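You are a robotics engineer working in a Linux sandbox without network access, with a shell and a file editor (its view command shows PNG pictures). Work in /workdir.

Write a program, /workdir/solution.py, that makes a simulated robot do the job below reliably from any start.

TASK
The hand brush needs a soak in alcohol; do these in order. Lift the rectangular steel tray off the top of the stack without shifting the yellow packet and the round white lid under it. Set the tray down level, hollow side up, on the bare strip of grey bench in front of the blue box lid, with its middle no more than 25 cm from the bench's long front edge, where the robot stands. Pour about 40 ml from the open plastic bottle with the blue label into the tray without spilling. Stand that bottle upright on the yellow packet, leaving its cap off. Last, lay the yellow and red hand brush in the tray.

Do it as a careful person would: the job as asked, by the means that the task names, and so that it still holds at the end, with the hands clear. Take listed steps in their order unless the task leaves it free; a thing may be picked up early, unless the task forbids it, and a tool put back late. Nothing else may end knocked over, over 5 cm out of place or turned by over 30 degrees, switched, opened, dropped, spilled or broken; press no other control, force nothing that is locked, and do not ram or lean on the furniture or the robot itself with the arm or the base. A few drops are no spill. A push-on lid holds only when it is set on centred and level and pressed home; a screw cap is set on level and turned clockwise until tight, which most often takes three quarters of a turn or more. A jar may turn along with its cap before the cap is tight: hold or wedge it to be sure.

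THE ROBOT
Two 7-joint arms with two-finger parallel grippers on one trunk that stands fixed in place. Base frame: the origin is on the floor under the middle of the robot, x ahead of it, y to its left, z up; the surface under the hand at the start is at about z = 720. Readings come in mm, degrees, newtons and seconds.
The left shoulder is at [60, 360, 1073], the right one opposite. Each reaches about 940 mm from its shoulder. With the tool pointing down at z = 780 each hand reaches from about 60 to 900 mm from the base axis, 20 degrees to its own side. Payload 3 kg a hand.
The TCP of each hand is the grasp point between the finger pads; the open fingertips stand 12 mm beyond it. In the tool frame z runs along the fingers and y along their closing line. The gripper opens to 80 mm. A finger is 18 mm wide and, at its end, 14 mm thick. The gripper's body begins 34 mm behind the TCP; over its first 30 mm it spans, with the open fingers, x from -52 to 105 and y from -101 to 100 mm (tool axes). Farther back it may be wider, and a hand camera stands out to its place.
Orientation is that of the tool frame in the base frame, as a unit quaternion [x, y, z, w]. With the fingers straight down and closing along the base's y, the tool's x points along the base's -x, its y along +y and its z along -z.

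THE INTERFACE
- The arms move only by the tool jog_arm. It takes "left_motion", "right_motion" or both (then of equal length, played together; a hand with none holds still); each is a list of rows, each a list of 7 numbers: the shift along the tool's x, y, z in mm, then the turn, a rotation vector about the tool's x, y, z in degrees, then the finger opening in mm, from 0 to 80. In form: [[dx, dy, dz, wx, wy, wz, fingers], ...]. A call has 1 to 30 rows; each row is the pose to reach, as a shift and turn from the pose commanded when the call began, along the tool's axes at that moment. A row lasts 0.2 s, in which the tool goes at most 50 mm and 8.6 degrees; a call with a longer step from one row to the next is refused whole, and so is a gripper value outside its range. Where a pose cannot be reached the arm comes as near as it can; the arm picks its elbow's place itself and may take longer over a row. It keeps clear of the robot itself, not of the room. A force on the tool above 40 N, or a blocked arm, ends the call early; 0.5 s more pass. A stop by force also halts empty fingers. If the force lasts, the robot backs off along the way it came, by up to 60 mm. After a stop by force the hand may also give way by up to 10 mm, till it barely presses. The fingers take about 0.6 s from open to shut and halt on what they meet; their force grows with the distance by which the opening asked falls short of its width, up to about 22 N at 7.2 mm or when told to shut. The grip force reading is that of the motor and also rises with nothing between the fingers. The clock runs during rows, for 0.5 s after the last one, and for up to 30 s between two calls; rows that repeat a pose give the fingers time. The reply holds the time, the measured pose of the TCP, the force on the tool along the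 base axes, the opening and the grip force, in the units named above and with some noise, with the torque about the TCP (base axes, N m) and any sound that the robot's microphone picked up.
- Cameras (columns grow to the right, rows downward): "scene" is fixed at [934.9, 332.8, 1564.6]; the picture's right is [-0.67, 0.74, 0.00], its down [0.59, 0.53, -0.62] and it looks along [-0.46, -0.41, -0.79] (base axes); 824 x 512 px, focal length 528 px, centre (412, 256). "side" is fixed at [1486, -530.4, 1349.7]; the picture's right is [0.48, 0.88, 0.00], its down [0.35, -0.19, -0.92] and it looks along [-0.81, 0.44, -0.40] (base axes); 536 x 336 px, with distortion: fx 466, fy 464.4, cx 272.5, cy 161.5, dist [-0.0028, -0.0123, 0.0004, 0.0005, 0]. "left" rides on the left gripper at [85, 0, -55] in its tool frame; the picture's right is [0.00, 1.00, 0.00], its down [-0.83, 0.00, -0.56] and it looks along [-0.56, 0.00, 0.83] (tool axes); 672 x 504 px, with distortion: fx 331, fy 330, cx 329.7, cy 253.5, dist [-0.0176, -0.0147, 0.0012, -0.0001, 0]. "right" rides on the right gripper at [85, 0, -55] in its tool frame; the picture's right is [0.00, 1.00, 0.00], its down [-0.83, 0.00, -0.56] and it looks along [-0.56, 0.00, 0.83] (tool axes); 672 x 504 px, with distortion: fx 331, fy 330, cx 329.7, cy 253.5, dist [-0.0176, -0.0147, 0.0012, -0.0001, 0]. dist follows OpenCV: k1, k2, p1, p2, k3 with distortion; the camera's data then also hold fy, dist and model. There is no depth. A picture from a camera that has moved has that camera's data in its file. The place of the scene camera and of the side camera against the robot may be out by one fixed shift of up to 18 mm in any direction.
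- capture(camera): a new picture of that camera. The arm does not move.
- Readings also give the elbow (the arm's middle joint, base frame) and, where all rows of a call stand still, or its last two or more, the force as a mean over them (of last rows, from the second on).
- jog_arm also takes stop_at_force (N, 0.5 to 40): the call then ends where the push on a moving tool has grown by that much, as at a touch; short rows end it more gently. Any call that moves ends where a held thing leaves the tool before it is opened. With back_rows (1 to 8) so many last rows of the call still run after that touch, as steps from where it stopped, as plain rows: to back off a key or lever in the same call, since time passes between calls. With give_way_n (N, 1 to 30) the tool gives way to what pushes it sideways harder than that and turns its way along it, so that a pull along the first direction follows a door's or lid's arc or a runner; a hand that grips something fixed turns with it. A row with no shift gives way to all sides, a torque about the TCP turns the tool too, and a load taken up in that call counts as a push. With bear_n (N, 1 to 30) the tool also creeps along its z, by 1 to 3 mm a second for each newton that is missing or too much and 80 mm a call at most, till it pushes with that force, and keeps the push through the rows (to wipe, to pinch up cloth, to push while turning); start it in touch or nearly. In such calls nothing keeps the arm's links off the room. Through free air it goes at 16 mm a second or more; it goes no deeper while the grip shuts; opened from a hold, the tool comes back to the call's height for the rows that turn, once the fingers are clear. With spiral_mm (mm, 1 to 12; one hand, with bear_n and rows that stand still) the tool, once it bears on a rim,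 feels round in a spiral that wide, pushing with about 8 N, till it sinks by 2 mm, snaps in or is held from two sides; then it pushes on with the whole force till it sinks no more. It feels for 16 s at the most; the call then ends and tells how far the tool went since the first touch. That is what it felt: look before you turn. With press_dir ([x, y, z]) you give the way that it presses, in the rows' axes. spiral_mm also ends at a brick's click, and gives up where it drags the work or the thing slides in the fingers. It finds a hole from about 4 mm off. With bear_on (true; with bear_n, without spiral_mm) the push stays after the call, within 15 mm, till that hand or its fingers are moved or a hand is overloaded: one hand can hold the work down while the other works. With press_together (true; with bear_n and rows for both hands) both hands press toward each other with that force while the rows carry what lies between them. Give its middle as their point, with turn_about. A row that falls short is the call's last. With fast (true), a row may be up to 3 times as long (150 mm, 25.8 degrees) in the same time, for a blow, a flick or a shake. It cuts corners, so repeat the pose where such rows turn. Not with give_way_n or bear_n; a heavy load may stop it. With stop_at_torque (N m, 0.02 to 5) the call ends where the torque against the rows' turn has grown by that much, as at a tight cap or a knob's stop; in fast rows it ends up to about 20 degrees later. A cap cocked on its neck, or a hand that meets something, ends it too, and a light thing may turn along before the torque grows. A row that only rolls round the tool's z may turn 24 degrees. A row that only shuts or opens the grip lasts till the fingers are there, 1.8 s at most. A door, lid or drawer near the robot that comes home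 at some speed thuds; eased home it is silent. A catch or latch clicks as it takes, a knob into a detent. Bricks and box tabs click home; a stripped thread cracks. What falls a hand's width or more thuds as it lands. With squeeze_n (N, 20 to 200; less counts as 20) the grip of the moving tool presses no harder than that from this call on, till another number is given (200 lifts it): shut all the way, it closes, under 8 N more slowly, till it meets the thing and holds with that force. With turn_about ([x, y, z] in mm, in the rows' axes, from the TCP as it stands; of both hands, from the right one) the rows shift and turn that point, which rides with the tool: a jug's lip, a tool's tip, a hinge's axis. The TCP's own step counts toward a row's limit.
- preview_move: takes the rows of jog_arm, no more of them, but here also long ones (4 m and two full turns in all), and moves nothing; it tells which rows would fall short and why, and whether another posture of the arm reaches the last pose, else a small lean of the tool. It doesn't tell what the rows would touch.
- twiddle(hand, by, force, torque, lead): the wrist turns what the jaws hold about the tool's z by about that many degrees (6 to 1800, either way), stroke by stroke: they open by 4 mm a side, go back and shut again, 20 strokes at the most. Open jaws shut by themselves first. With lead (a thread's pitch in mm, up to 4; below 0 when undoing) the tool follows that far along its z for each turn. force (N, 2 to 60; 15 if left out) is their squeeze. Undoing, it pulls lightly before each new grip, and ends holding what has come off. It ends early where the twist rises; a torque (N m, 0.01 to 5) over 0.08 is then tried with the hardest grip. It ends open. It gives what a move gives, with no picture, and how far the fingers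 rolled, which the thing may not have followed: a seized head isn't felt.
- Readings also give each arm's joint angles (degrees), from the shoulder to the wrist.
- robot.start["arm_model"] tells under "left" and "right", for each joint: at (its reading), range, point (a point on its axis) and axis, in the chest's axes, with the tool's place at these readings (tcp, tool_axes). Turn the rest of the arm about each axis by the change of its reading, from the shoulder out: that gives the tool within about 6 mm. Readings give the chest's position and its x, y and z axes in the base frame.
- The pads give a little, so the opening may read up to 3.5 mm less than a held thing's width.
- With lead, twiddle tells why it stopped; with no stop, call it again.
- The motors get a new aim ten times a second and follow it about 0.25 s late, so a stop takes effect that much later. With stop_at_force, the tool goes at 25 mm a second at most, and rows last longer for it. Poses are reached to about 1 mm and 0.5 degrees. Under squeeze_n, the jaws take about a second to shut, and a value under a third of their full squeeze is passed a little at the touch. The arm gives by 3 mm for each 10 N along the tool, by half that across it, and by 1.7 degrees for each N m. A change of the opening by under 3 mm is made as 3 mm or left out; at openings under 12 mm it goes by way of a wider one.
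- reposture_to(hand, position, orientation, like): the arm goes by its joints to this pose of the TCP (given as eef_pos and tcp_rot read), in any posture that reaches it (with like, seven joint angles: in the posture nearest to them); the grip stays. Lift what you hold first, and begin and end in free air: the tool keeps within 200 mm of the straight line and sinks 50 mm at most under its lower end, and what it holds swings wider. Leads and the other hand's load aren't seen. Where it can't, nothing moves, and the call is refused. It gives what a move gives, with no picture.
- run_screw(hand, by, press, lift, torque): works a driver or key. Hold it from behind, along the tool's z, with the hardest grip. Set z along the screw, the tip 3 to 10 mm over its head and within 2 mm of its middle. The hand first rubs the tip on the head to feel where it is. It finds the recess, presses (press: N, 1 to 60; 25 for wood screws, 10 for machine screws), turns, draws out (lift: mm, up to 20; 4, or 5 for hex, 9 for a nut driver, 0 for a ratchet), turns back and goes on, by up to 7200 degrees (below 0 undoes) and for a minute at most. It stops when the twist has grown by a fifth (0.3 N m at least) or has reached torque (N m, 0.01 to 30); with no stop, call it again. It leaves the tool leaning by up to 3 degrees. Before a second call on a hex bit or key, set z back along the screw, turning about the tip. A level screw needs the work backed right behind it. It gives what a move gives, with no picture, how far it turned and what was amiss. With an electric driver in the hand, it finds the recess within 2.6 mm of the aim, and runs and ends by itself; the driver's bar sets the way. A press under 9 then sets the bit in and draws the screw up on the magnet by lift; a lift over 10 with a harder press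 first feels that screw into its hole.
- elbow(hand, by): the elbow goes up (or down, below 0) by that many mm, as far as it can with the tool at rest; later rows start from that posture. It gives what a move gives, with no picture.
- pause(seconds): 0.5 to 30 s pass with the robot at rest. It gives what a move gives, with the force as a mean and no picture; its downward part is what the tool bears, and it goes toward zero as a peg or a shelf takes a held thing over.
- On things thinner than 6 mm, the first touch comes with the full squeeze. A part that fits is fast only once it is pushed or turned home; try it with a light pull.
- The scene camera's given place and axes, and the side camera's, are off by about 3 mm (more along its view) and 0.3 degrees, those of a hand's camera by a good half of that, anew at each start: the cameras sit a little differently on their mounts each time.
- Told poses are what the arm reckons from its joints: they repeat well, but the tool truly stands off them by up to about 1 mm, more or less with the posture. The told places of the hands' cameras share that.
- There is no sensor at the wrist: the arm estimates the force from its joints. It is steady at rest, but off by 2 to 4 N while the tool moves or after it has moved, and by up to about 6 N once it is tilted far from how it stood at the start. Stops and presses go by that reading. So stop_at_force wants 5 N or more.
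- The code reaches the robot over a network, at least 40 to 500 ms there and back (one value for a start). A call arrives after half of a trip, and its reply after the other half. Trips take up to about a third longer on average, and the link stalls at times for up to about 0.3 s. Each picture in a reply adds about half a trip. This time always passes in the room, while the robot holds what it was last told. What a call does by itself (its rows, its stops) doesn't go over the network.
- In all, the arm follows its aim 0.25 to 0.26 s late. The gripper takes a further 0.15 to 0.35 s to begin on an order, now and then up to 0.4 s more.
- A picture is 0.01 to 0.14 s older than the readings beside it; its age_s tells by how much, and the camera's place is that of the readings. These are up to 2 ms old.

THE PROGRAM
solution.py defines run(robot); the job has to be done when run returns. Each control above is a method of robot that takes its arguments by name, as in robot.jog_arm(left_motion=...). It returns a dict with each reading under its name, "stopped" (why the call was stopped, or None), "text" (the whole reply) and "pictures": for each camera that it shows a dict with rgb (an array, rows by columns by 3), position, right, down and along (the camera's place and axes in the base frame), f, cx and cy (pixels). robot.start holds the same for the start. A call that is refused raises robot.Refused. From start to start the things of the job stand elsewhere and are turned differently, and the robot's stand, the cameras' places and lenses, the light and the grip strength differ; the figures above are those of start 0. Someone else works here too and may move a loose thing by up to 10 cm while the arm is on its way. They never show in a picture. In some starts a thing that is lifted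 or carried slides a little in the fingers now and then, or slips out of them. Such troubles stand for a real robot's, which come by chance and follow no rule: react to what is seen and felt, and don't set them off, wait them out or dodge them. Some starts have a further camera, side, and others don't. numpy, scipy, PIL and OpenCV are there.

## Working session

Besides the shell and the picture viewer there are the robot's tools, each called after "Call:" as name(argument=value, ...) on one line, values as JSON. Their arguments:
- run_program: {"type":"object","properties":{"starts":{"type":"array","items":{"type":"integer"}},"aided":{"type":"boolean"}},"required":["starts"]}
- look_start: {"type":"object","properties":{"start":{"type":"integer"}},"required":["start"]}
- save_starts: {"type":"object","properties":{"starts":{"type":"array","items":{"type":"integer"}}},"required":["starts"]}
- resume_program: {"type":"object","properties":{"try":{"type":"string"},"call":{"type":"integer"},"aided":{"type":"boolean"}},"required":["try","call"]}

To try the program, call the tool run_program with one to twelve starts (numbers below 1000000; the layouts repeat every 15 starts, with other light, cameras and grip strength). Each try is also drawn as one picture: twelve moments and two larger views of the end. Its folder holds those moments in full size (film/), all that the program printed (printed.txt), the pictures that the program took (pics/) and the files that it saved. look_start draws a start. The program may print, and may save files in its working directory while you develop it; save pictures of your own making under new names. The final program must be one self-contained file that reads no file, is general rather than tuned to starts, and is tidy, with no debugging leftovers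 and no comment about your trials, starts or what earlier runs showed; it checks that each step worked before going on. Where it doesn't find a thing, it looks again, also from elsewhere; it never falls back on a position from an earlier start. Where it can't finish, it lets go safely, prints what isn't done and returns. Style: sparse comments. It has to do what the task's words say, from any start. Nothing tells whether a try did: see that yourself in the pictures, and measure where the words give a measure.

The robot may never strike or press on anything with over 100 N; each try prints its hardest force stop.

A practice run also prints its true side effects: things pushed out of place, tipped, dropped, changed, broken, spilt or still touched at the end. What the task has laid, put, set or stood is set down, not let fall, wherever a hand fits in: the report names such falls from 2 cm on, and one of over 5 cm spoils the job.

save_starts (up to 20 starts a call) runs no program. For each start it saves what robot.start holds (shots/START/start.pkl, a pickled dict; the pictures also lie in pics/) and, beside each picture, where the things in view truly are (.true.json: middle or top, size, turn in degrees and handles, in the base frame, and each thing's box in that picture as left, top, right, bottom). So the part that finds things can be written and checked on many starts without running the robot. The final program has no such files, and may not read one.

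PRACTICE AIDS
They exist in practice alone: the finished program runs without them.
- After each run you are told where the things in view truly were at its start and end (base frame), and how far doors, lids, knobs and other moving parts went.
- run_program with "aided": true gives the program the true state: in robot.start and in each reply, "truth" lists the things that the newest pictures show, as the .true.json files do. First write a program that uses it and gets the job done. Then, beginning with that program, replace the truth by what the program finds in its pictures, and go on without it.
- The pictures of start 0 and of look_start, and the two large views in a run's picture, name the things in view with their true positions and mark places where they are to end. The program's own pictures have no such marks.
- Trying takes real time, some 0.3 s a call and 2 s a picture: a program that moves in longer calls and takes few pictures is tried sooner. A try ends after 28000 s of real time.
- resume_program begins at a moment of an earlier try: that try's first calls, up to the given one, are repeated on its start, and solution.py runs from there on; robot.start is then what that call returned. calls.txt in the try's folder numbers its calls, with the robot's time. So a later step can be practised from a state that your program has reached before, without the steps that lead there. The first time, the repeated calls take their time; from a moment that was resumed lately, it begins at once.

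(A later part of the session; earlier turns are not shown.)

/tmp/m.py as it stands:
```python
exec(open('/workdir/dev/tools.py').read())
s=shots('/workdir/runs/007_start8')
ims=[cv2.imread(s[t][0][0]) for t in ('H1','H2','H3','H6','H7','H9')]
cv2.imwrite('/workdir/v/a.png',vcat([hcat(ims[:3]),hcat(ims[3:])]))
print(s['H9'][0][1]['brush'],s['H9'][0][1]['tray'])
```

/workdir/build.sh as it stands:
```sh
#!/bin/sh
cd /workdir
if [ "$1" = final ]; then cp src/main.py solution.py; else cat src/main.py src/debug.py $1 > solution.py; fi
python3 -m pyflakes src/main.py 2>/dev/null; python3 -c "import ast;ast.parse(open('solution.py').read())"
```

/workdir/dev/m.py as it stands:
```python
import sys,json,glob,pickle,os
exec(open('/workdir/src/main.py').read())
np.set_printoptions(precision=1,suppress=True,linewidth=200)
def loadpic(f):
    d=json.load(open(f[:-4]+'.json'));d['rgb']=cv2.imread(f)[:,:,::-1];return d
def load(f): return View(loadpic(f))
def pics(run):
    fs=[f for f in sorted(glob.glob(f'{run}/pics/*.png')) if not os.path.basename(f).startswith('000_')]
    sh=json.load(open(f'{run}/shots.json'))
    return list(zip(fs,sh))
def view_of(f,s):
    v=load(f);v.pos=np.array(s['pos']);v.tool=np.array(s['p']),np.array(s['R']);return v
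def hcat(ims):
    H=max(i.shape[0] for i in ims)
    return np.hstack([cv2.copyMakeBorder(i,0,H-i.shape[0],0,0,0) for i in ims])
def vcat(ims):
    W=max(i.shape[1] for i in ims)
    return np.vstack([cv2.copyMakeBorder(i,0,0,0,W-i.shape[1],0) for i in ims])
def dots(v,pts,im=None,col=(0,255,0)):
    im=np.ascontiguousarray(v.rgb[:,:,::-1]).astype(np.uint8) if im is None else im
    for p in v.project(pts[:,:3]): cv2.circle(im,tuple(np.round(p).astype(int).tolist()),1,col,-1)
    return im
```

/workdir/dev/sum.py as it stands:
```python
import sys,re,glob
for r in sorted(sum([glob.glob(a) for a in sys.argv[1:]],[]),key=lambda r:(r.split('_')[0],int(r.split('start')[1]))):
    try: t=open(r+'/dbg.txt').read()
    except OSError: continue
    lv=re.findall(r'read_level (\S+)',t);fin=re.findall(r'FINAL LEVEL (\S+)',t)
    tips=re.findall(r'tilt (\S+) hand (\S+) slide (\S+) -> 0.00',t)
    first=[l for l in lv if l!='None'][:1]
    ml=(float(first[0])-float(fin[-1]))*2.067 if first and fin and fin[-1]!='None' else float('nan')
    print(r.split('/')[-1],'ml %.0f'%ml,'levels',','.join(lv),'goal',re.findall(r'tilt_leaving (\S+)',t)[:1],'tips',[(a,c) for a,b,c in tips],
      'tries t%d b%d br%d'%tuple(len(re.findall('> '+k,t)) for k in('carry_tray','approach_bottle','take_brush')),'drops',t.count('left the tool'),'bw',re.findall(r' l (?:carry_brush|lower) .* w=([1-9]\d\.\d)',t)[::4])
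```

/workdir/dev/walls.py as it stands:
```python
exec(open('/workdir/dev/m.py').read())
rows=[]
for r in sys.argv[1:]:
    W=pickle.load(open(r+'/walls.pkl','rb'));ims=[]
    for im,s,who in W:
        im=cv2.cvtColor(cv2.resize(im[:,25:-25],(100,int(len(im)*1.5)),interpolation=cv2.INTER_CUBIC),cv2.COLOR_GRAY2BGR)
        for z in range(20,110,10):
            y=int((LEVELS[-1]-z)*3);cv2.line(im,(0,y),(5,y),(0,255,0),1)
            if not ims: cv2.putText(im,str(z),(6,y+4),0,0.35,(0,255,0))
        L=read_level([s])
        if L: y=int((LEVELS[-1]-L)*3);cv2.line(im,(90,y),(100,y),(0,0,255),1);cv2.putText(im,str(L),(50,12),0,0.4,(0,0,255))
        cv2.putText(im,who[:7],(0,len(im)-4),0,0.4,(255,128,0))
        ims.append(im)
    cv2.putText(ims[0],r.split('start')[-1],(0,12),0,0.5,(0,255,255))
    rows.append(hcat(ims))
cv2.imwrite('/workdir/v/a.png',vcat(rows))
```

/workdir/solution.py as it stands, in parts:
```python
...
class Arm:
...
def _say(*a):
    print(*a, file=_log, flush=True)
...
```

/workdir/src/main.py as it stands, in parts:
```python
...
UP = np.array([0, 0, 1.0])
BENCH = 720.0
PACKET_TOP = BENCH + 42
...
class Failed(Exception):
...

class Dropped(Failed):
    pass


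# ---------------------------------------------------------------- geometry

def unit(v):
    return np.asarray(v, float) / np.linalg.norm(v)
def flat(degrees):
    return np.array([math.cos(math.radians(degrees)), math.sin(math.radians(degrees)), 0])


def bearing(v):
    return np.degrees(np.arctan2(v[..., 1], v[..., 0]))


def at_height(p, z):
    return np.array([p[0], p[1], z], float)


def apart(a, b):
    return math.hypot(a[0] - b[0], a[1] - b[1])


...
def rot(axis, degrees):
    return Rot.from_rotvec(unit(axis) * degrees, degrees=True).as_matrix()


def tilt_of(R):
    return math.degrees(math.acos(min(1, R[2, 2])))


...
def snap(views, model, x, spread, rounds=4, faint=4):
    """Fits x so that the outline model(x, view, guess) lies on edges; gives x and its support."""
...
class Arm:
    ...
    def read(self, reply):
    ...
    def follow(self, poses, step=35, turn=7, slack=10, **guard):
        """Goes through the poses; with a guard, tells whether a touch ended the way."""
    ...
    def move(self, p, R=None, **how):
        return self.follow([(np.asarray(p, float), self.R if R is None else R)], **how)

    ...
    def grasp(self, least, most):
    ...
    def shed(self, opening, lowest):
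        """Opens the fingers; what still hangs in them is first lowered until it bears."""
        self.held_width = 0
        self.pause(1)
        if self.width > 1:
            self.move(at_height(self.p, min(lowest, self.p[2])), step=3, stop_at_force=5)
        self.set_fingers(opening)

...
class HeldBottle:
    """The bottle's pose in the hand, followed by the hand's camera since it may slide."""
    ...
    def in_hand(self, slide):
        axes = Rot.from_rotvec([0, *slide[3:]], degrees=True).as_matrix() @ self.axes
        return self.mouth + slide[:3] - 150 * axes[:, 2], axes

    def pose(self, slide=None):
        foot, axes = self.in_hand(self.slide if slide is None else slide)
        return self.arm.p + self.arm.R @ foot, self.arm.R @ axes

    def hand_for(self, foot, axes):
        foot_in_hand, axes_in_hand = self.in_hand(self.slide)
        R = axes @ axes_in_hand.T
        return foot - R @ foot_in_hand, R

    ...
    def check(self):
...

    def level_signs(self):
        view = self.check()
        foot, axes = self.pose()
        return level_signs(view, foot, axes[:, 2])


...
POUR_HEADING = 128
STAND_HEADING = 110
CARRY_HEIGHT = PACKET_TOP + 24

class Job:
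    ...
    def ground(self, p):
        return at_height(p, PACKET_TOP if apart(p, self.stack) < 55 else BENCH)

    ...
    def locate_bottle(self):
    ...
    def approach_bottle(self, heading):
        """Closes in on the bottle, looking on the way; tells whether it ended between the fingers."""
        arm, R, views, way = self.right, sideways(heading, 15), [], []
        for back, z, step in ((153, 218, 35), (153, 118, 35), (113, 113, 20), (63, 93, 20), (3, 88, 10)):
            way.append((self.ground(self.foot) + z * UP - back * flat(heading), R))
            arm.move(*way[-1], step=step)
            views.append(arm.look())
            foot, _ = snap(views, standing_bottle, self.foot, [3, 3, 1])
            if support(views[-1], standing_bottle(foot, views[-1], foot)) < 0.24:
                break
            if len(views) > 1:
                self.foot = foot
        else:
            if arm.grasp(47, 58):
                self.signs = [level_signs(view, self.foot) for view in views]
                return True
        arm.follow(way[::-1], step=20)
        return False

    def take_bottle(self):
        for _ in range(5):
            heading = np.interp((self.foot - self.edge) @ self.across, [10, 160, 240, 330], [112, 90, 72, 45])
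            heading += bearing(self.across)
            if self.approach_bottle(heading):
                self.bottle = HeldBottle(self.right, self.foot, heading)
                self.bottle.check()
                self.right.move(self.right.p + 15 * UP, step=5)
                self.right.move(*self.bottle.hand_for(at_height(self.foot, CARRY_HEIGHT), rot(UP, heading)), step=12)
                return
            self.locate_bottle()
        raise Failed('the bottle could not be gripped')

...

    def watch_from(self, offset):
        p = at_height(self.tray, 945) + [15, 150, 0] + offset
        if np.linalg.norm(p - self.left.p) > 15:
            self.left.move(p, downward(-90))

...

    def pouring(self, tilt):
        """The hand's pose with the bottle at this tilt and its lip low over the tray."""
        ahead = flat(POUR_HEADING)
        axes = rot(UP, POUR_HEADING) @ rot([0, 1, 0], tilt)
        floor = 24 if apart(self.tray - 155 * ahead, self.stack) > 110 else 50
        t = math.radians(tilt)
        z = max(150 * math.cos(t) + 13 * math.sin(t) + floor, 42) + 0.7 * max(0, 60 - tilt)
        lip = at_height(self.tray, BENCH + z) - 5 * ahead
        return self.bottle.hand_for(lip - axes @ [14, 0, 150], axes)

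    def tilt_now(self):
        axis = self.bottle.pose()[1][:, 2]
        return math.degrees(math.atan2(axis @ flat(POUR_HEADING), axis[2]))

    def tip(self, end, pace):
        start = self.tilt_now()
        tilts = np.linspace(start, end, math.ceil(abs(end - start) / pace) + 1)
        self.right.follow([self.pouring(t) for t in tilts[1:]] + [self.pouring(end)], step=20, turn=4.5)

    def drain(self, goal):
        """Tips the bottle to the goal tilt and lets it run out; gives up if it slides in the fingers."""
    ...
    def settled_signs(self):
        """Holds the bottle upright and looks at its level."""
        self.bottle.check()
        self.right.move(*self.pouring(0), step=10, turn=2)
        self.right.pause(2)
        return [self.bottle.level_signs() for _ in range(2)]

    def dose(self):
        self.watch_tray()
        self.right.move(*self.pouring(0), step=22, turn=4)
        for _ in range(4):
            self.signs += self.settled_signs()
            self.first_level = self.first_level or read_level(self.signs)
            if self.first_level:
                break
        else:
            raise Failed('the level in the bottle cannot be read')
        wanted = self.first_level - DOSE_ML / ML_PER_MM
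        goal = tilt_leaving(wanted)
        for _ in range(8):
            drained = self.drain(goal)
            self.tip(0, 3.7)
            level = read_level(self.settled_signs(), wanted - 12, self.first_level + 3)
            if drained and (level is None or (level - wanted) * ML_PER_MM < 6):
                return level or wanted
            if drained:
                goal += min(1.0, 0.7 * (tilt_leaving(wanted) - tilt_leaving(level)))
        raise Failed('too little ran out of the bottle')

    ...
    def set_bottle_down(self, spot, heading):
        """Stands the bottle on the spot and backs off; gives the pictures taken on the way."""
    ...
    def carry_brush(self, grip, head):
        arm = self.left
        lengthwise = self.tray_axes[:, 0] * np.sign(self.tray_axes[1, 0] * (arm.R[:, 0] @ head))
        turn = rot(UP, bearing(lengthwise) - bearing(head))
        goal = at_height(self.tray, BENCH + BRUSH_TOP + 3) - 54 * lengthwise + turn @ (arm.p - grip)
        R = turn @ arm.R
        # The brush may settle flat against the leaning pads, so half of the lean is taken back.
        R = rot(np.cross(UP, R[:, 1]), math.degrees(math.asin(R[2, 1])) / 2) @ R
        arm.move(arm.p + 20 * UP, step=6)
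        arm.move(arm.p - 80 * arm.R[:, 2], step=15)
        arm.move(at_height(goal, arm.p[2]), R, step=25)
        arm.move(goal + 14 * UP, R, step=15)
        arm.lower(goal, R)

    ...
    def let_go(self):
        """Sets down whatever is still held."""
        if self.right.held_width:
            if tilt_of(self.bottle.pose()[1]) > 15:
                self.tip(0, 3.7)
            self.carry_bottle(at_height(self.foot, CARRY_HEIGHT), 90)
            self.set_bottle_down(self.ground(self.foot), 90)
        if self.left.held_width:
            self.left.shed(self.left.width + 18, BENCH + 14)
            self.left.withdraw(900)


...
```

```bash
cd /workdir && cp src/main.py src/main_v2.py && python3 - <<'E'
s=open('src/main.py').read()
def rep(a,b):
    global s
    assert s.count(a)==1,(s.count(a),a)
    s=s.replace(a,b)
def between(a,b,new):
    global s
    i=s.index(a);j=s.index(b,i)
    s=s[:i]+new+s[j:]
rep('''class Dropped(Failed):
    pass
''','''class Dropped(Failed):
    pass


class Loose(Failed):
    pass
''')
rep('''    def level_signs(self):
        view = self.check()''','''    def loose(self):
        """Whether it has swung far, or sunk till the pads reach its shoulder."""
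        foot, axes = self.in_hand(self.slide)
        return -foot @ axes[:, 2] > 96 or abs(self.slide[3]) > 11

    def level_signs(self):
        view = self.check()''')
rep('CARRY_HEIGHT = PACKET_TOP + 24','CARRY_HEIGHT = PACKET_TOP + 14')
between('''            foot, _ = snap(views, standing_bottle, self.foot, [3, 3, 1])
            if support''','''        else:
            if arm.grasp(47, 58)''','''            seen, fit = snap(views[-1:], standing_bottle, self.foot, [3, 3, 1])
            if fit < 0.21 or apart(seen, self.foot) > 12:
                break
            if len(views) > 1:
                self.foot = snap(views, standing_bottle, self.foot, [3, 3, 1])[0]
''')
between('    def take_bottle(self):','    def watch_from(self','''    def bottle_heading(self):
        depth = (self.foot - self.edge) @ self.across
        return bearing(self.across) + np.interp(depth, [10, 160, 240, 330], [112, 90, 72, 45])

    def take_bottle(self):
        for _ in range(5):
            heading = self.bottle_heading()
            if self.approach_bottle(heading):
                self.bottle = HeldBottle(self.right, self.foot, heading)
                self.bottle.check()
                self.right.move(self.right.p + 15 * UP, step=5)
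                self.right.move(*self.bottle.hand_for(at_height(self.foot, CARRY_HEIGHT), rot(UP, heading)), step=12)
                self.bottle.check()
                return
            self.locate_bottle()
        raise Failed('the bottle could not be gripped')

    def put_bottle_back(self):
        if tilt_of(self.bottle.pose()[1]) > 15:
            self.tip(0, 3.7)
        self.carry_bottle(at_height(self.foot, CARRY_HEIGHT), self.bottle_heading())
        self.set_bottle_down(self.ground(self.foot), self.bottle_heading())

    def with_bottle(self, action):
        """Does the action with the bottle in hand, taking it anew if it slips out or comes loose."""
        for _ in range(8):
            try:
                if self.bottle is None:
                    self.take_bottle()
                if not self.bottle.loose():
                    return action()
                self.put_bottle_back()
            except Loose:
                pass
            except Dropped:
                self.foot, self.bottle = self.ground(self.bottle.pose()[0]), None
                self.right.shed(80, self.foot[2] + 90)
                self.right.move(self.right.p + 130 * UP)
                self.locate_bottle()
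        raise Failed('the bottle keeps slipping')

    def carry_bottle(self, foot, heading):
        """Carries the bottle upright, round the back of the stack rather than over it."""
        here, axes = self.bottle.pose()
        spots = [foot]
        if min(apart(here, self.stack), apart(foot, self.stack)) > 60:
            a, b = bearing(here - self.stack), bearing(foot - self.stack)
            turns = sorted((t for t in (-45, 0, 45) if min(a, b) + 10 < t < max(a, b) - 10), reverse=bool(a > b))
            spots = [at_height(self.stack + 140 * flat(t), foot[2]) for t in turns] + spots
        headings = np.linspace(bearing(axes[:, 0]), heading, len(spots) + 1)[1:]
        self.right.follow([self.bottle.hand_for(p, rot(UP, h)) for p, h in zip(spots, headings)], step=20, turn=4)

''')
between('    def pouring(self, tilt):','    def tilt_now','''    def pouring(self, tilt):
        """The bottle's pose at this tilt: upright beside the tray, and from 50 degrees on with its lip over it."""
        ahead = flat(POUR_HEADING)
        axes = rot(UP, POUR_HEADING) @ rot([0, 1, 0], tilt)
        floor = 24 if apart(self.tray - 155 * ahead, self.stack) > 110 else 50
        t, early = math.radians(tilt), max(0, 1 - tilt / 50)
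        z = max(150 * math.cos(t) + 13 * math.sin(t) + floor, 42) + 32 * early
        lip = at_height(self.tray, BENCH + z) - (5 + 100 * early) * ahead
        return lip - axes @ [14, 0, 150], axes

''')
rep('''        self.right.follow([self.pouring(t) for t in tilts[1:]] + [self.pouring(end)], step=20, turn=4.5)''',
'''        self.right.follow([self.bottle.hand_for(*self.pouring(t)) for t in (*tilts[1:], end)], step=20, turn=4.5)''')
rep('''        self.right.move(*self.pouring(0), step=10, turn=2)''','''        self.right.move(*self.bottle.hand_for(*self.pouring(0)), step=10, turn=2)''')
rep('''        self.right.move(*self.pouring(0), step=22, turn=4)''','''        self.carry_bottle(self.pouring(0)[0], POUR_HEADING)''')
rep('''            drained = self.drain(goal)
''','''            if self.bottle.loose():
                raise Loose('the bottle hangs loose in the fingers')
            drained = self.drain(goal)
''')
between('''            if tilt_of(self.bottle.pose()[1]) > 15:
                self.tip(0, 3.7)
            self.carry_bottle(at_height(self.foot, CARRY_HEIGHT), 90)''','''        if self.left.held_width:''','''            self.put_bottle_back()
''')
rep('''        arm.move(at_height(goal, arm.p[2]), R, step=25)
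        arm.move(goal + 14 * UP, R, step=15)
''','''        short = (arm.p - goal) * min(1, 120 / (apart(arm.p, goal) + 1))
        arm.follow([(at_height(goal + short, arm.p[2]), R), (goal + 28 * UP, R), (goal + 14 * UP, R)], step=22)
''')
open('src/main.py','w').write(s)
E
./build.sh && python3 -c "import ast;ast.parse(open('solution.py').read())"
```

```text
(no output)
```

Call:
run_program(starts=[37])

```text
start 37: the program ran to its end; ended at 144 s after 111 calls; force stops 0; side effects: none; picture: runs/016_start37/film.png
truly, at the start (base frame, mm): steel dish for used swabs middle [380.0, 0.0, 771.0], turned -90.0 degrees; bench front top [378.0, 170.0, 720.0], turned -90.0 degrees; alcohol refill bottle middle [504.0, -39.0, 795.0], turned -101.0 degrees; yellow taped packet middle [380.0, 0.0, 747.0], turned -90.0 degrees; yellow hand brush middle [820.0, 62.0, 732.0], turned -73.0 degrees; black right sandal middle [716.0, 259.0, 760.0], turned 136.0 degrees; pale blue toothbrush middle [715.0, 91.0, 727.0], turned 95.0 degrees; steel pump dish middle [930.0, 242.0, 815.0], slid to -0.0 (shut 0.0, open 6.0); blue screw cap middle [500.0, -250.0, 728.0], turned -90.0 degrees; steel pump collar middle [930.0, 242.0, 768.0], turned -81.0 degrees; white wipe middle [775.0, -91.0, 750.0], its own corners [[769.0, -13.0, 747.0], [708.0, -155.0, 721.0], [822.0, -179.0, 720.0], [794.0, -19.0, 744.0]], 58% lying open; cotton swab middle [868.0, 389.0, 747.0], turned -74.0 degrees; cotton swab middle [865.0, 395.0, 743.0], turned -99.0 degrees; cotton swab middle [867.0, 384.0, 741.0], turned -66.0 degrees; cotton swab middle [870.0, 394.0, 743.0], turned -99.0 degrees; cotton swab middle [871.0, 386.0, 741.0], turned -66.0 degrees
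truly, at the end (base frame, mm): steel dish for used swabs middle [401.0, 208.0, 729.0], turned -89.0 degrees; bench front top [378.0, 170.0, 720.0], turned -90.0 degrees; alcohol refill bottle middle [377.0, 3.0, 837.0], turned -56.0 degrees; yellow taped packet middle [380.0, 0.0, 747.0], turned -90.0 degrees; yellow hand brush middle [399.0, 233.0, 738.0], turned -89.0 degrees; blue screw cap middle [500.0, -250.0, 728.0], turned -90.0 degrees; cream brush cup middle [610.0, -570.0, 768.0], turned -90.0 degrees; black right sandal middle [716.0, 259.0, 760.0], turned 136.0 degrees
truly, parts that move: steel pump dish slides from 0 (shut) to 6 (open) mm: -0 at the start, -0 to -0 on the way, -0 at the end
Poured about 42 ml.
All steps are done.
```

```bash
cd /workdir && python3 dev/sum.py 'runs/016*'; grep -v -E "pic |fits" runs/016_start37/dbg.txt | cut -c1-130 | sed -n '33,125p' | grep -v -E "find_tray|watch_tray|pause"; python3 dev/walls.py runs/016_start37
```

```text
016_start37 ml 42 levels 64.50,44.00,44.25 goal ['86.23'] tips [('86.41', '0.10')] tries t1 b1 br1 drops 0 bw ['29.2']
42 r approach_bottle [436, -179, 938] q=[-3, -5, 10, 163, 115, 65, 21] w=80.0 
    snap approach_bottle ([505.44, -37.49, 718.63], 0.49)
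43 r approach_bottle [438, -178, 838] q=[-4, 18, 8, 156, 117, 70, 5] w=80.0 
    snap approach_bottle ([505.38, -39.09, 720.24], 0.45)
    snap approach_bottle ([505.17, -37.93, 719.1], 0.45)
45 r approach_bottle [457, -140, 834] q=[0, 21, 11, 152, 123, 67, 5] w=80.0 
    snap approach_bottle ([506.61, -36.56, 718.26], 0.47)
    snap approach_bottle ([505.41, -38.2, 719.27], 0.46)
46 r approach_bottle [480, -95, 813] q=[3, 28, 14, 144, 129, 65, 3] w=80.0 
    snap approach_bottle ([506.62, -38.33, 719.17], 0.50)
    snap approach_bottle ([505.63, -37.69, 719.03], 0.41)
48 r approach_bottle [504, -41, 808] q=[7, 32, 16, 137, 134, 60, 3] w=80.0 
    snap approach_bottle ([506.26, -38.73, 719.19], 0.38)
    snap approach_bottle ([505.41, -37.77, 719.12], 0.36)
51 r set_fingers [504, -40, 808] q=[7, 32, 16, 136, 134, 60, 3] w=53.3 
  > approach_bottle True
    snap check ([-0.05, 1.34, -0.7, 0.06, 0.33], 0.49)
52 r take_bottle [504, -40, 823] q=[7, 29, 17, 138, 134, 60, 4] w=53.3 
54 r take_bottle [503, -39, 864] q=[7, 22, 18, 140, 135, 57, 8] w=53.3 
    snap check ([-0.0, 1.35, -0.72, 0.12, 0.25], 0.50)
58 r carry_bottle [474, 115, 864] q=[18, 44, 17, 102, 68, 73, 38] w=53.3 
    snap check ([-0.0, 1.37, -0.69, 0.11, 0.32], 0.55)
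59 r settled_signs [473, 117, 865] q=[18, 44, 17, 102, 68, 73, 38] w=53.3 
    snap check ([-0.01, 1.37, -0.67, 0.1, 0.35], 0.55)
    snap check ([-0.01, 1.36, -0.67, 0.1, 0.34], 0.55)
  > read_level 64.50
  > tilt_leaving 86.23
    tilt 0.06 hand 14.90 slide 0.10 -> 50.23
65 r tip [438, 162, 823] q=[48, 36, 3, 107, 38, 38, 70] w=53.3 
    snap check ([-0.08, 1.32, -0.6, 0.05, 0.21], 0.51)
    tilt 50.22 hand 65.05 slide 0.10 -> 66.23
68 r tip [441, 158, 807] q=[60, 38, -8, 107, 23, 35, 87] w=53.3 
    snap check ([-0.06, 1.33, -0.64, 0.18, 0.25], 0.51)
    tilt 66.65 hand 81.49 slide 0.10 -> 78.23
71 r tip [442, 158, 790] q=[69, 41, -16, 104, 13, 37, 98] w=53.3 
    snap check ([-0.08, 1.33, -0.66, 0.22, 0.19], 0.45)
    tilt 77.94 hand 92.77 slide 0.10 -> 81.73
73 r tip [441, 158, 786] q=[72, 43, -18, 103, 10, 38, 102] w=53.3 
    snap check ([-0.1, 1.35, -0.66, 0.22, 0.25], 0.42)
    tilt 81.58 hand 96.41 slide 0.10 -> 83.93
75 r tip [441, 159, 782] q=[74, 44, -20, 102, 8, 39, 104] w=53.3 
    snap check ([-0.08, 1.34, -0.69, 0.19, 0.22], 0.44)
    tilt 84.15 hand 98.98 slide 0.10 -> 85.53
77 r tip [441, 158, 780] q=[75, 45, -21, 102, 7, 39, 105] w=53.1 
    snap check ([-0.1, 1.35, -0.68, 0.18, 0.25], 0.45)
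    tilt 85.59 hand 100.42 slide 0.10 -> 86.08
78 r tip [440, 159, 779] q=[75, 45, -21, 101, 7, 40, 106] w=53.1 
    snap check ([-0.07, 1.33, -0.67, 0.21, 0.22], 0.45)
    tilt 85.94 hand 100.78 slide 0.10 -> 86.23
80 r tip [440, 158, 779] q=[75, 45, -21, 101, 7, 40, 105] w=53.1 
    snap check ([-0.11, 1.35, -0.7, 0.22, 0.27], 0.43)
    snap check ([-0.09, 1.32, -0.66, 0.21, 0.2], 0.45)
  > drain True
    tilt 86.41 hand 101.25 slide 0.10 -> 0.00
91 r tip [474, 116, 864] q=[17, 45, 18, 101, 67, 73, 38] w=53.1 
    snap check ([-0.95, 0.78, -2.87, 2.58, -0.31], 0.50)
92 r settled_signs [473, 116, 865] q=[17, 43, 18, 102, 66, 71, 40] w=53.1 
    snap check ([-0.97, 0.75, -2.85, 2.6, -0.35], 0.47)
    snap check ([-0.92, 0.75, -2.87, 2.55, -0.31], 0.47)
  > read_level 44.00
97 r carry_bottle [377, 1, 865] q=[8, 22, 20, 140, 89, 64, 20] w=53.1 
  > find_packet [378.76, 3.92, 762.0]
    snap check ([-0.96, 0.79, -2.83, 2.56, -0.34], 0.47)
98 r set_bottle_down [377, 2, 860] q=[9, 23, 20, 140, 89, 64, 20] w=53.1 
    snap check ([-0.98, 0.77, -2.81, 2.58, -0.33], 0.45)
101 r lower [377, 1, 850] q=[9, 24, 20, 139, 89, 64, 19] w=53.1 stopped in row 9 (right hand): the force on the tool changed by as
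103 r set_fingers [377, 1, 850] q=[9, 24, 20, 139, 89, 64, 19] w=80.0 
104 r set_bottle_down [397, -55, 855] q=[4, 22, 16, 140, 82, 68, 20] w=80.0 
106 r set_bottle_down [415, -102, 874] q=[0, 19, 12, 141, 75, 73, 22] w=80.0 
107 r set_bottle_down [429, -140, 881] q=[-3, 19, 9, 140, 70, 76, 23] w=80.0 
  > read_level 44.25
FINAL LEVEL 44.25
    snap stand_bottle ([378.46, 2.89, 761.5], 0.42)
109 r stand_bottle [420, -381, 1000] q=[-22, 4, -9, 138, 49, 101, 28] w=80.0 
113 l travel [560, 180, 1060] q=[16, -5, 4, 127, -1, 53, 10] w=79.8 
  > find_brush ([801.86, 90.59, 742.0], [0.3, -0.95, -0.0])
115 l travel [767, 75, 925] q=[20, 48, 4, 67, -3, 65, 13] w=79.8 
  > find_brush ([804.16, 90.37, 742.0], [0.3, -0.95, -0.0])
118 l take_brush [785, 67, 858] q=[13, 51, 12, 78, -17, 40, -42] w=79.8 
  > find_brush ([806.85, 94.7, 742.0], [0.3, -0.95, -0.0])
120 l take_brush [805, 66, 785] q=[14, 63, 11, 67, -18, 38, -42] w=41.8 
  > find_brush ([807.16, 94.1, 742.0], [0.3, -0.95, -0.0])
122 l take_brush [816, 65, 741] q=[16, 72, 10, 57, -18, 39, -43] w=41.8 
124 l set_fingers [816, 64, 741] q=[16, 72, 10, 56, -18, 39, -43] w=29.2 
```

View /workdir/runs/016_start37/film.png

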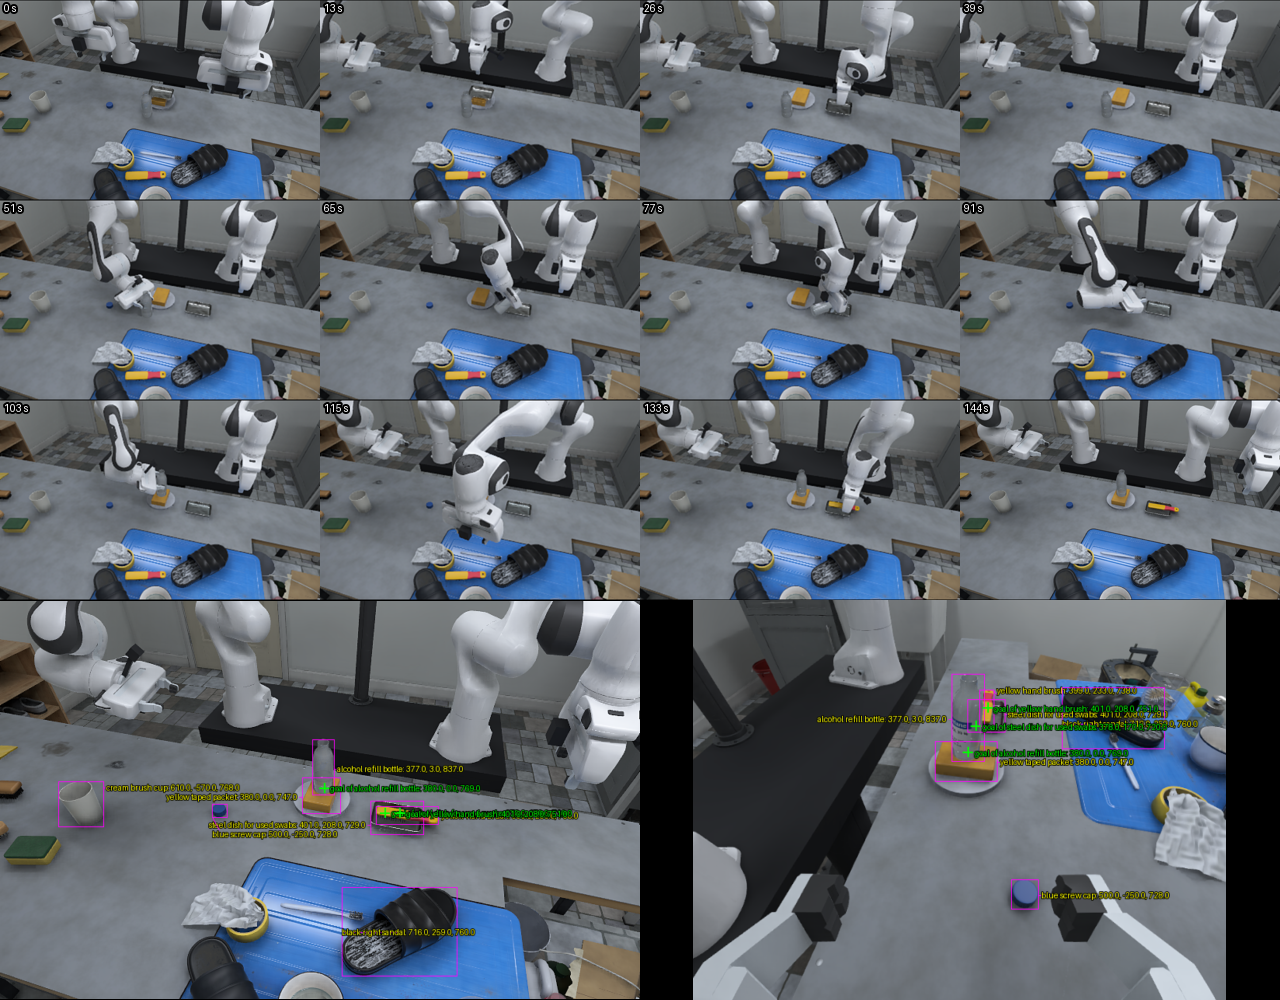

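```bash
cd /workdir && cat build.sh && cat > src/inject_slip.py <<'E'

_run0 = run
def run(robot):
    rng = np.random.default_rng(int(abs(robot.start['left_eef_pos'][0] * 1000 + robot.start['right_eef_pos'][1] * 77)))
    plan = {'tray': [rng.uniform(30, 260)], 'bottle': [rng.choice([rng.uniform(8, 40), rng.uniform(40, 330)])], 'brush': [rng.uniform(100, 560)]}
    _say('PLAN', plan)
    state = dict(arm={}, way=0)
    init = Arm.__init__
    def init2(self, r, name, rest):
        init(self, r, name, rest); state['arm'][name] = self
    Arm.__init__ = init2
    class Proxy:
        def __getattr__(self, k): return getattr(robot, k)
        def jog_arm(self, **kw):
            name = 'left' if 'left_motion' in kw else 'right'
            arm, rows = state['arm'][name], kw[name + '_motion']
            w = arm.held_width
            if not w:
                if not any(a.held_width for a in state['arm'].values()): state['way'] = 0
                return robot.jog_arm(**kw)
            thing = 'tray' if w < 8 else 'brush' if w < 45 else 'bottle'
            last = np.zeros(3)
            for k, row in enumerate(rows):
                state['way'] += np.linalg.norm(np.array(row[:3]) - last); last = np.array(row[:3])
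                if plan[thing] and state['way'] > plan[thing][0] and 'stop_at_force' not in kw:
                    plan[thing].pop(0)
                    nxt = rows[min(k + 1, len(rows) - 1)]
                    new = rows[:k] + [row[:6] + [w + 14]] + [nxt[:6] + [w + 14]] + [nxt[:6] + [0]] * 3
                    if len(new) > 30: new = new[:30]
                    reply = robot.jog_arm(**{name + '_motion': new})
                    _say('INJECT', thing, state['way'], reply[name + '_gripper_width'])
                    if reply[name + '_gripper_width'] > 0.8 * w and len(rows) > k + 2:
                        R0 = arm.R
                        Rn = Rot.from_rotvec(nxt[3:6], degrees=True).as_matrix()
                        rest = [[*(Rn.T @ (np.array(r[:3]) - nxt[:3])).tolist(), *Rot.from_matrix(Rn.T @ Rot.from_rotvec(r[3:6], degrees=True).as_matrix()).as_rotvec(degrees=True).tolist(), 0] for r in rows[k + 2:]]
                        reply = robot.jog_arm(**{name + '_motion': rest})
                    return reply
            return robot.jog_arm(**kw)
    _run0(Proxy())
E
./build.sh src/inject_slip.py && tail -5 solution.py
```

```text
#!/bin/sh
cd /workdir
if [ "$1" = final ]; then cp src/main.py solution.py; else cat src/main.py src/debug.py $1 > solution.py; fi
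python3 -m pyflakes src/main.py 2>/dev/null; python3 -c "import ast;ast.parse(open('solution.py').read())"
                        rest = [[*(Rn.T @ (np.array(r[:3]) - nxt[:3])).tolist(), *Rot.from_matrix(Rn.T @ Rot.from_rotvec(r[3:6], degrees=True).as_matrix()).as_rotvec(degrees=True).tolist(), 0] for r in rows[k + 2:]]
                        reply = robot.jog_arm(**{name + '_motion': rest})
                    return reply
            return robot.jog_arm(**kw)
    _run0(Proxy())
```

Call:
run_program(starts=[23,24,27,29,30,32,38,40])

```text
start 23: the program ran to its end; ended at 303 s after 187 calls; force stops 0; side effects: none; picture: runs/017_start23/film.png
truly, at the start (base frame, mm): steel dish for used swabs middle [430.0, 50.0, 771.0], turned -90.0 degrees; bench front top [428.0, 220.0, 720.0], turned -90.0 degrees; alcohol refill bottle middle [383.0, -257.0, 795.0], turned 8.0 degrees; yellow taped packet middle [430.0, 50.0, 747.0], turned -90.0 degrees; yellow hand brush middle [870.0, 112.0, 732.0], turned -73.0 degrees; blue screw cap middle [550.0, -200.0, 728.0], turned -90.0 degrees; black right sandal middle [766.0, 309.0, 760.0], turned 136.0 degrees; white pail lid middle [430.0, 50.0, 726.0], turned -90.0 degrees; white wipe middle [825.0, -41.0, 750.0], its own corners [[820.0, 37.0, 747.0], [758.0, -105.0, 721.0], [872.0, -129.0, 720.0], [844.0, 31.0, 744.0]], 58% lying open; pale blue toothbrush middle [765.0, 141.0, 727.0], turned 95.0 degrees
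truly, at the end (base frame, mm): steel dish for used swabs middle [453.0, 265.0, 729.0], turned -90.0 degrees; bench front top [428.0, 220.0, 720.0], turned -90.0 degrees; alcohol refill bottle middle [428.0, 47.0, 837.0], turned 50.0 degrees; yellow taped packet middle [430.0, 50.0, 747.0], turned -90.0 degrees; yellow hand brush middle [441.0, 296.0, 738.0], turned -94.0 degrees; blue screw cap middle [550.0, -200.0, 728.0], turned -90.0 degrees; cream brush cup middle [660.0, -520.0, 768.0], turned -90.0 degrees; black right sandal middle [768.0, 309.0, 760.0], turned 136.0 degrees
truly, parts that move: steel pump dish slides from 0 (shut) to 6 (open) mm: -0 at the start, -0 to -0 on the way, -0 at the end
Poured about 48 ml.
All steps are done.

start 24: the program ran to its end; ended at 239 s after 152 calls; force stops 0; side effects: none; picture: runs/017_start24/film.png
truly, at the start (base frame, mm): steel dish for used swabs middle [430.0, 50.0, 771.0], turned -90.0 degrees; bench front top [428.0, 220.0, 720.0], turned -90.0 degrees; alcohol refill bottle middle [387.0, -306.0, 795.0], turned 5.0 degrees; yellow taped packet middle [430.0, 50.0, 747.0], turned -90.0 degrees; yellow hand brush middle [870.0, 112.0, 732.0], turned -73.0 degrees; blue screw cap middle [550.0, -200.0, 728.0], turned -90.0 degrees; white pail lid middle [430.0, 50.0, 726.0], turned -90.0 degrees; black right sandal middle [766.0, 309.0, 760.0], turned 136.0 degrees; pale blue toothbrush middle [765.0, 141.0, 727.0], turned 95.0 degrees
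truly, at the end (base frame, mm): steel dish for used swabs middle [454.0, 265.0, 729.0], turned -90.0 degrees; bench front top [428.0, 220.0, 720.0], turned -90.0 degrees; alcohol refill bottle middle [430.0, 50.0, 837.0], turned 15.0 degrees; yellow taped packet middle [430.0, 50.0, 747.0], turned -90.0 degrees; yellow hand brush middle [475.0, 286.0, 737.0], turned -110.0 degrees; blue screw cap middle [550.0, -200.0, 728.0], turned -90.0 degrees; cream brush cup middle [660.0, -520.0, 768.0], turned -90.0 degrees; black right sandal middle [766.0, 309.0, 760.0], turned 136.0 degrees
truly, parts that move: steel pump dish slides from 0 (shut) to 6 (open) mm: -0 at the start, -0 to -0 on the way, -0 at the end
Poured about 40 ml.
All steps are done.

start 27: the program ran to its end; ended at 218 s after 156 calls; force stops 0; side effects: none; picture: runs/017_start27/film.png
truly, at the start (base frame, mm): steel dish for used swabs middle [380.0, -50.0, 771.0], turned -90.0 degrees; bench front top [378.0, 120.0, 720.0], turned -90.0 degrees; alcohol refill bottle middle [348.0, -279.0, 795.0], turned 98.0 degrees; yellow taped packet middle [380.0, -50.0, 747.0], turned -90.0 degrees; yellow hand brush middle [820.0, 12.0, 732.0], turned -73.0 degrees; blue screw cap middle [500.0, -300.0, 728.0], turned -90.0 degrees; cream brush cup middle [610.0, -620.0, 768.0], turned -90.0 degrees; black right sandal middle [716.0, 210.0, 760.0], turned 136.0 degrees; white wipe middle [775.0, -141.0, 750.0], its own corners [[770.0, -63.0, 747.0], [708.0, -205.0, 721.0], [822.0, -229.0, 720.0], [794.0, -69.0, 744.0]], 58% lying open; white pail lid middle [380.0, -50.0, 726.0], turned -90.0 degrees; pale blue toothbrush middle [715.0, 41.0, 727.0], turned 95.0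 degrees; yellow tape roll middle [780.0, -98.0, 735.0], turned -50.0 degrees; sponge middle [750.0, -660.0, 736.0]
truly, at the end (base frame, mm): steel dish for used swabs middle [404.0, 165.0, 729.0], turned -90.0 degrees; bench front top [378.0, 120.0, 720.0], turned -90.0 degrees; alcohol refill bottle middle [380.0, -51.0, 837.0], turned 110.0 degrees; yellow taped packet middle [380.0, -50.0, 747.0], turned -90.0 degrees; yellow hand brush middle [403.0, 187.0, 738.0], turned -99.0 degrees; blue screw cap middle [500.0, -300.0, 728.0], turned -90.0 degrees; cream brush cup middle [610.0, -620.0, 768.0], turned -90.0 degrees; white pail lid middle [380.0, -50.0, 726.0], turned -90.0 degrees
truly, parts that move: steel pump dish slides from 0 (shut) to 6 (open) mm: -0 at the start, -0 to -0 on the way, -0 at the end
Poured about 39 ml.
All steps are done.

start 29: the program ran to its end; ended at 80 s after 60 calls; force stops 0; side effects: none; picture: runs/017_start29/film.png
truly, at the start (base frame, mm): steel dish for used swabs middle [380.0, 50.0, 771.0], turned -90.0 degrees; bench front top [378.0, 220.0, 720.0], turned -90.0 degrees; alcohol refill bottle middle [456.0, -298.0, 795.0], turned 76.0 degrees; yellow taped packet middle [380.0, 50.0, 747.0], turned -90.0 degrees; yellow hand brush middle [820.0, 112.0, 732.0], turned -73.0 degrees; blue screw cap middle [500.0, -200.0, 728.0], turned -90.0 degrees; black right sandal middle [716.0, 309.0, 760.0], turned 136.0 degrees; white wipe middle [775.0, -41.0, 750.0], its own corners [[770.0, 37.0, 747.0], [708.0, -105.0, 721.0], [822.0, -129.0, 720.0], [794.0, 31.0, 744.0]], 58% lying open; pale blue toothbrush middle [715.0, 141.0, 727.0], turned 95.0 degrees; white pail lid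 middle [380.0, 50.0, 726.0], turned -90.0 degrees; yellow tape roll middle [780.0, 2.0, 735.0], turned -50.0 degrees; cream brush cup middle [610.0, -520.0, 768.0], turned -90.0 degrees
truly, at the end (base frame, mm): steel dish for used swabs middle [396.0, 176.0, 736.0], turned -89.0 degrees; bench front top [378.0, 220.0, 720.0], turned -90.0 degrees; alcohol refill bottle middle [456.0, -298.0, 795.0], turned 76.0 degrees; yellow taped packet middle [380.0, 50.0, 747.0], turned -90.0 degrees; yellow hand brush middle [820.0, 112.0, 732.0], turned -73.0 degrees; white pail lid middle [380.0, 50.0, 726.0], turned -90.0 degrees; cream brush cup middle [610.0, -520.0, 768.0], turned -90.0 degrees; blue screw cap middle [500.0, -200.0, 728.0], turned -90.0 degrees; sponge middle [750.0, -560.0, 736.0]; pale blue toothbrush middle [715.0, 141.0, 727.0], turned 95.0 degrees; black right sandal middle [716.0, 309.0, 760.0], turned 136.0 degrees; nail brush middle [750.0, -700.0, 737.0], turned -20.0 degrees; green screw cap middle [920.0, -560.0, 885.0], turned -90.0 degrees
Stopped: the tray did not come to lie level at its place. Not done: move the tray from the stack to the bench; pour the alcohol; stand the bottle on the packet; lay the brush in the tray.

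start 30: the program ran to its end; ended at 76 s after 60 calls; force stops 0; side effects: none; picture: runs/017_start30/film.png
truly, at the start (base frame, mm): steel dish for used swabs middle [380.0, 0.0, 771.0], turned -90.0 degrees; bench front top [378.0, 170.0, 720.0], turned -90.0 degrees; alcohol refill bottle middle [275.0, -195.0, 795.0], turned 88.0 degrees; yellow taped packet middle [380.0, 0.0, 747.0], turned -90.0 degrees; yellow hand brush middle [820.0, 62.0, 732.0], turned -73.0 degrees; blue screw cap middle [500.0, -250.0, 728.0], turned -90.0 degrees; black right sandal middle [716.0, 259.0, 760.0], turned 136.0 degrees; white pail lid middle [380.0, 0.0, 726.0], turned -90.0 degrees; pale blue toothbrush middle [715.0, 91.0, 727.0], turned 95.0 degrees; white wipe middle [775.0, -91.0, 750.0], its own corners [[769.0, -13.0, 747.0], [708.0, -155.0, 721.0], [822.0, -179.0, 720.0], [794.0, -19.0, 744.0]], 58% lying open; steel pump dish middle [930.0, 242.0, 815.0], slid to -0.0 (shut 0.0, open 6.0); cotton swab middle [868.0, 389.0, 747.0], turned -74.0 degrees; yellow tape roll middle [780.0, -48.0, 735.0], turned -50.0 degrees; cotton swab middle [865.0, 395.0, 743.0], turned -99.0 degrees; cotton swab middle [867.0, 384.0, 741.0], turned -66.0 degrees; cotton swab middle [870.0, 394.0, 743.0], turned -99.0 degrees
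truly, at the end (base frame, mm): steel dish for used swabs middle [384.0, 85.0, 752.0], turned -90.0 degrees; bench front top [378.0, 170.0, 720.0], turned -90.0 degrees; alcohol refill bottle middle [275.0, -195.0, 795.0], turned 88.0 degrees; yellow taped packet middle [380.0, 0.0, 747.0], turned -90.0 degrees; yellow hand brush middle [820.0, 62.0, 732.0], turned -73.0 degrees; white pail lid middle [380.0, 0.0, 726.0], turned -90.0 degrees; cream brush cup middle [610.0, -570.0, 768.0], turned -90.0 degrees; blue screw cap middle [500.0, -250.0, 728.0], turned -90.0 degrees; sponge middle [750.0, -610.0, 736.0]; pale blue toothbrush middle [715.0, 91.0, 727.0], turned 95.0 degrees; black right sandal middle [716.0, 259.0, 760.0], turned 136.0 degrees
truly, parts that move: steel pump dish slides from 0 (shut) to 6 (open) mm: -0 at the start, -0 to -0 on the way, -0 at the end
Stopped: the tray did not come to lie level at its place. Not done: move the tray from the stack to the bench; pour the alcohol; stand the bottle on the packet; lay the brush in the tray.

start 32: the program ran to its end; ended at 55 s after 36 calls; force stops 0; side effects: none; picture: runs/017_start32/film.png
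truly, at the start (base frame, mm): steel dish for used swabs middle [430.0, 50.0, 771.0], turned -90.0 degrees; bench front top [428.0, 220.0, 720.0], turned -90.0 degrees; alcohol refill bottle middle [393.0, -254.0, 795.0], turned 8.0 degrees; yellow taped packet middle [430.0, 50.0, 747.0], turned -90.0 degrees; yellow hand brush middle [870.0, 112.0, 732.0], turned -73.0 degrees; blue screw cap middle [550.0, -200.0, 728.0], turned -90.0 degrees; white pail lid middle [430.0, 50.0, 726.0], turned -90.0 degrees; cream brush cup middle [660.0, -520.0, 768.0], turned -90.0 degrees; black right sandal middle [766.0, 309.0, 760.0], turned 136.0 degrees
truly, at the end (base frame, mm): steel dish for used swabs middle [457.0, 263.0, 729.0], turned -90.0 degrees; bench front top [428.0, 220.0, 720.0], turned -90.0 degrees; alcohol refill bottle middle [393.0, -254.0, 795.0], turned 8.0 degrees; yellow taped packet middle [430.0, 50.0, 747.0], turned -90.0 degrees; yellow hand brush middle [870.0, 112.0, 732.0], turned -73.0 degrees; white pail lid middle [430.0, 50.0, 726.0], turned -90.0 degrees; cream brush cup middle [660.0, -520.0, 768.0], turned -90.0 degrees; blue screw cap middle [550.0, -200.0, 728.0], turned -90.0 degrees; black right sandal middle [766.0, 309.0, 760.0], turned 136.0 degrees; pale blue toothbrush middle [765.0, 141.0, 727.0], turned 95.0 degrees; sponge middle [800.0, -560.0, 736.0]
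Stopped: the left arm fell short: out of reach. Not done: move the tray from the stack to the bench; pour the alcohol; stand the bottle on the packet; lay the brush in the tray.

start 38: the program ran to its end; ended at 89 s after 67 calls; force stops 0; side effects: none; picture: runs/017_start38/film.png
truly, at the start (base frame, mm): steel dish for used swabs middle [430.0, 50.0, 771.0], turned -90.0 degrees; bench front top [428.0, 220.0, 720.0], turned -90.0 degrees; alcohol refill bottle middle [383.0, -257.0, 795.0], turned 8.0 degrees; yellow taped packet middle [430.0, 50.0, 747.0], turned -90.0 degrees; yellow hand brush middle [870.0, 112.0, 732.0], turned -73.0 degrees; blue screw cap middle [550.0, -200.0, 728.0], turned -90.0 degrees; white wipe middle [825.0, -41.0, 750.0], its own corners [[820.0, 37.0, 747.0], [758.0, -105.0, 721.0], [872.0, -129.0, 720.0], [844.0, 31.0, 744.0]], 58% lying open; white pail lid middle [430.0, 50.0, 726.0], turned -90.0 degrees; yellow tape roll middle [830.0, 2.0, 735.0], turned -50.0 degrees; pale blue toothbrush middle [765.0, 141.0, 727.0], turned 95.0 degrees
truly, at the end (base frame, mm): steel dish for used swabs middle [455.0, 265.0, 729.0], turned -90.0 degrees; bench front top [428.0, 220.0, 720.0], turned -90.0 degrees; alcohol refill bottle middle [383.0, -257.0, 795.0], turned 8.0 degrees; yellow taped packet middle [430.0, 50.0, 747.0], turned -90.0 degrees; yellow hand brush middle [870.0, 112.0, 732.0], turned -73.0 degrees; white pail lid middle [430.0, 50.0, 726.0], turned -90.0 degrees; cream brush cup middle [660.0, -520.0, 768.0], turned -90.0 degrees; blue screw cap middle [550.0, -200.0, 728.0], turned -90.0 degrees; black right sandal middle [766.0, 310.0, 760.0], turned 136.0 degrees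; pale blue toothbrush middle [765.0, 141.0, 727.0], turned 95.0 degrees; sponge middle [800.0, -560.0, 736.0]
Stopped: the tray did not come to lie level at its place. Not done: move the tray from the stack to the bench; pour the alcohol; stand the bottle on the packet; lay the brush in the tray.

start 40: the program ran to its end; ended at 251 s after 159 calls; force stops 0; side effects: hand brush tipped; picture: runs/017_start40/film.png
truly, at the start (base frame, mm): steel dish for used swabs middle [380.0, 0.0, 771.0], turned -90.0 degrees; bench front top [378.0, 170.0, 720.0], turned -90.0 degrees; alcohol refill bottle middle [469.0, -382.0, 795.0], turned -85.0 degrees; yellow taped packet middle [380.0, 0.0, 747.0], turned -90.0 degrees; yellow hand brush middle [820.0, 62.0, 732.0], turned -73.0 degrees; blue screw cap middle [500.0, -250.0, 728.0], turned -90.0 degrees; black right sandal middle [716.0, 259.0, 760.0], turned 136.0 degrees; white pail lid middle [380.0, 0.0, 726.0], turned -90.0 degrees; pale blue toothbrush middle [715.0, 91.0, 727.0], turned 95.0 degrees
truly, at the end (base frame, mm): steel dish for used swabs middle [406.0, 215.0, 729.0], turned -90.0 degrees; bench front top [378.0, 170.0, 720.0], turned -90.0 degrees; alcohol refill bottle middle [379.0, -4.0, 837.0], turned -45.0 degrees; yellow taped packet middle [380.0, 0.0, 747.0], turned -90.0 degrees; yellow hand brush middle [406.0, 234.0, 746.0], turned -91.0 degrees; blue screw cap middle [500.0, -250.0, 728.0], turned -90.0 degrees; cream brush cup middle [610.0, -570.0, 768.0], turned -90.0 degrees; black right sandal middle [716.0, 259.0, 760.0], turned 136.0 degrees
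truly, parts that move: steel pump dish slides from 0 (shut) to 6 (open) mm: -0 at the start, -0 to -0 on the way, -0 at the end
Poured about 37 ml.
All steps are done.
```

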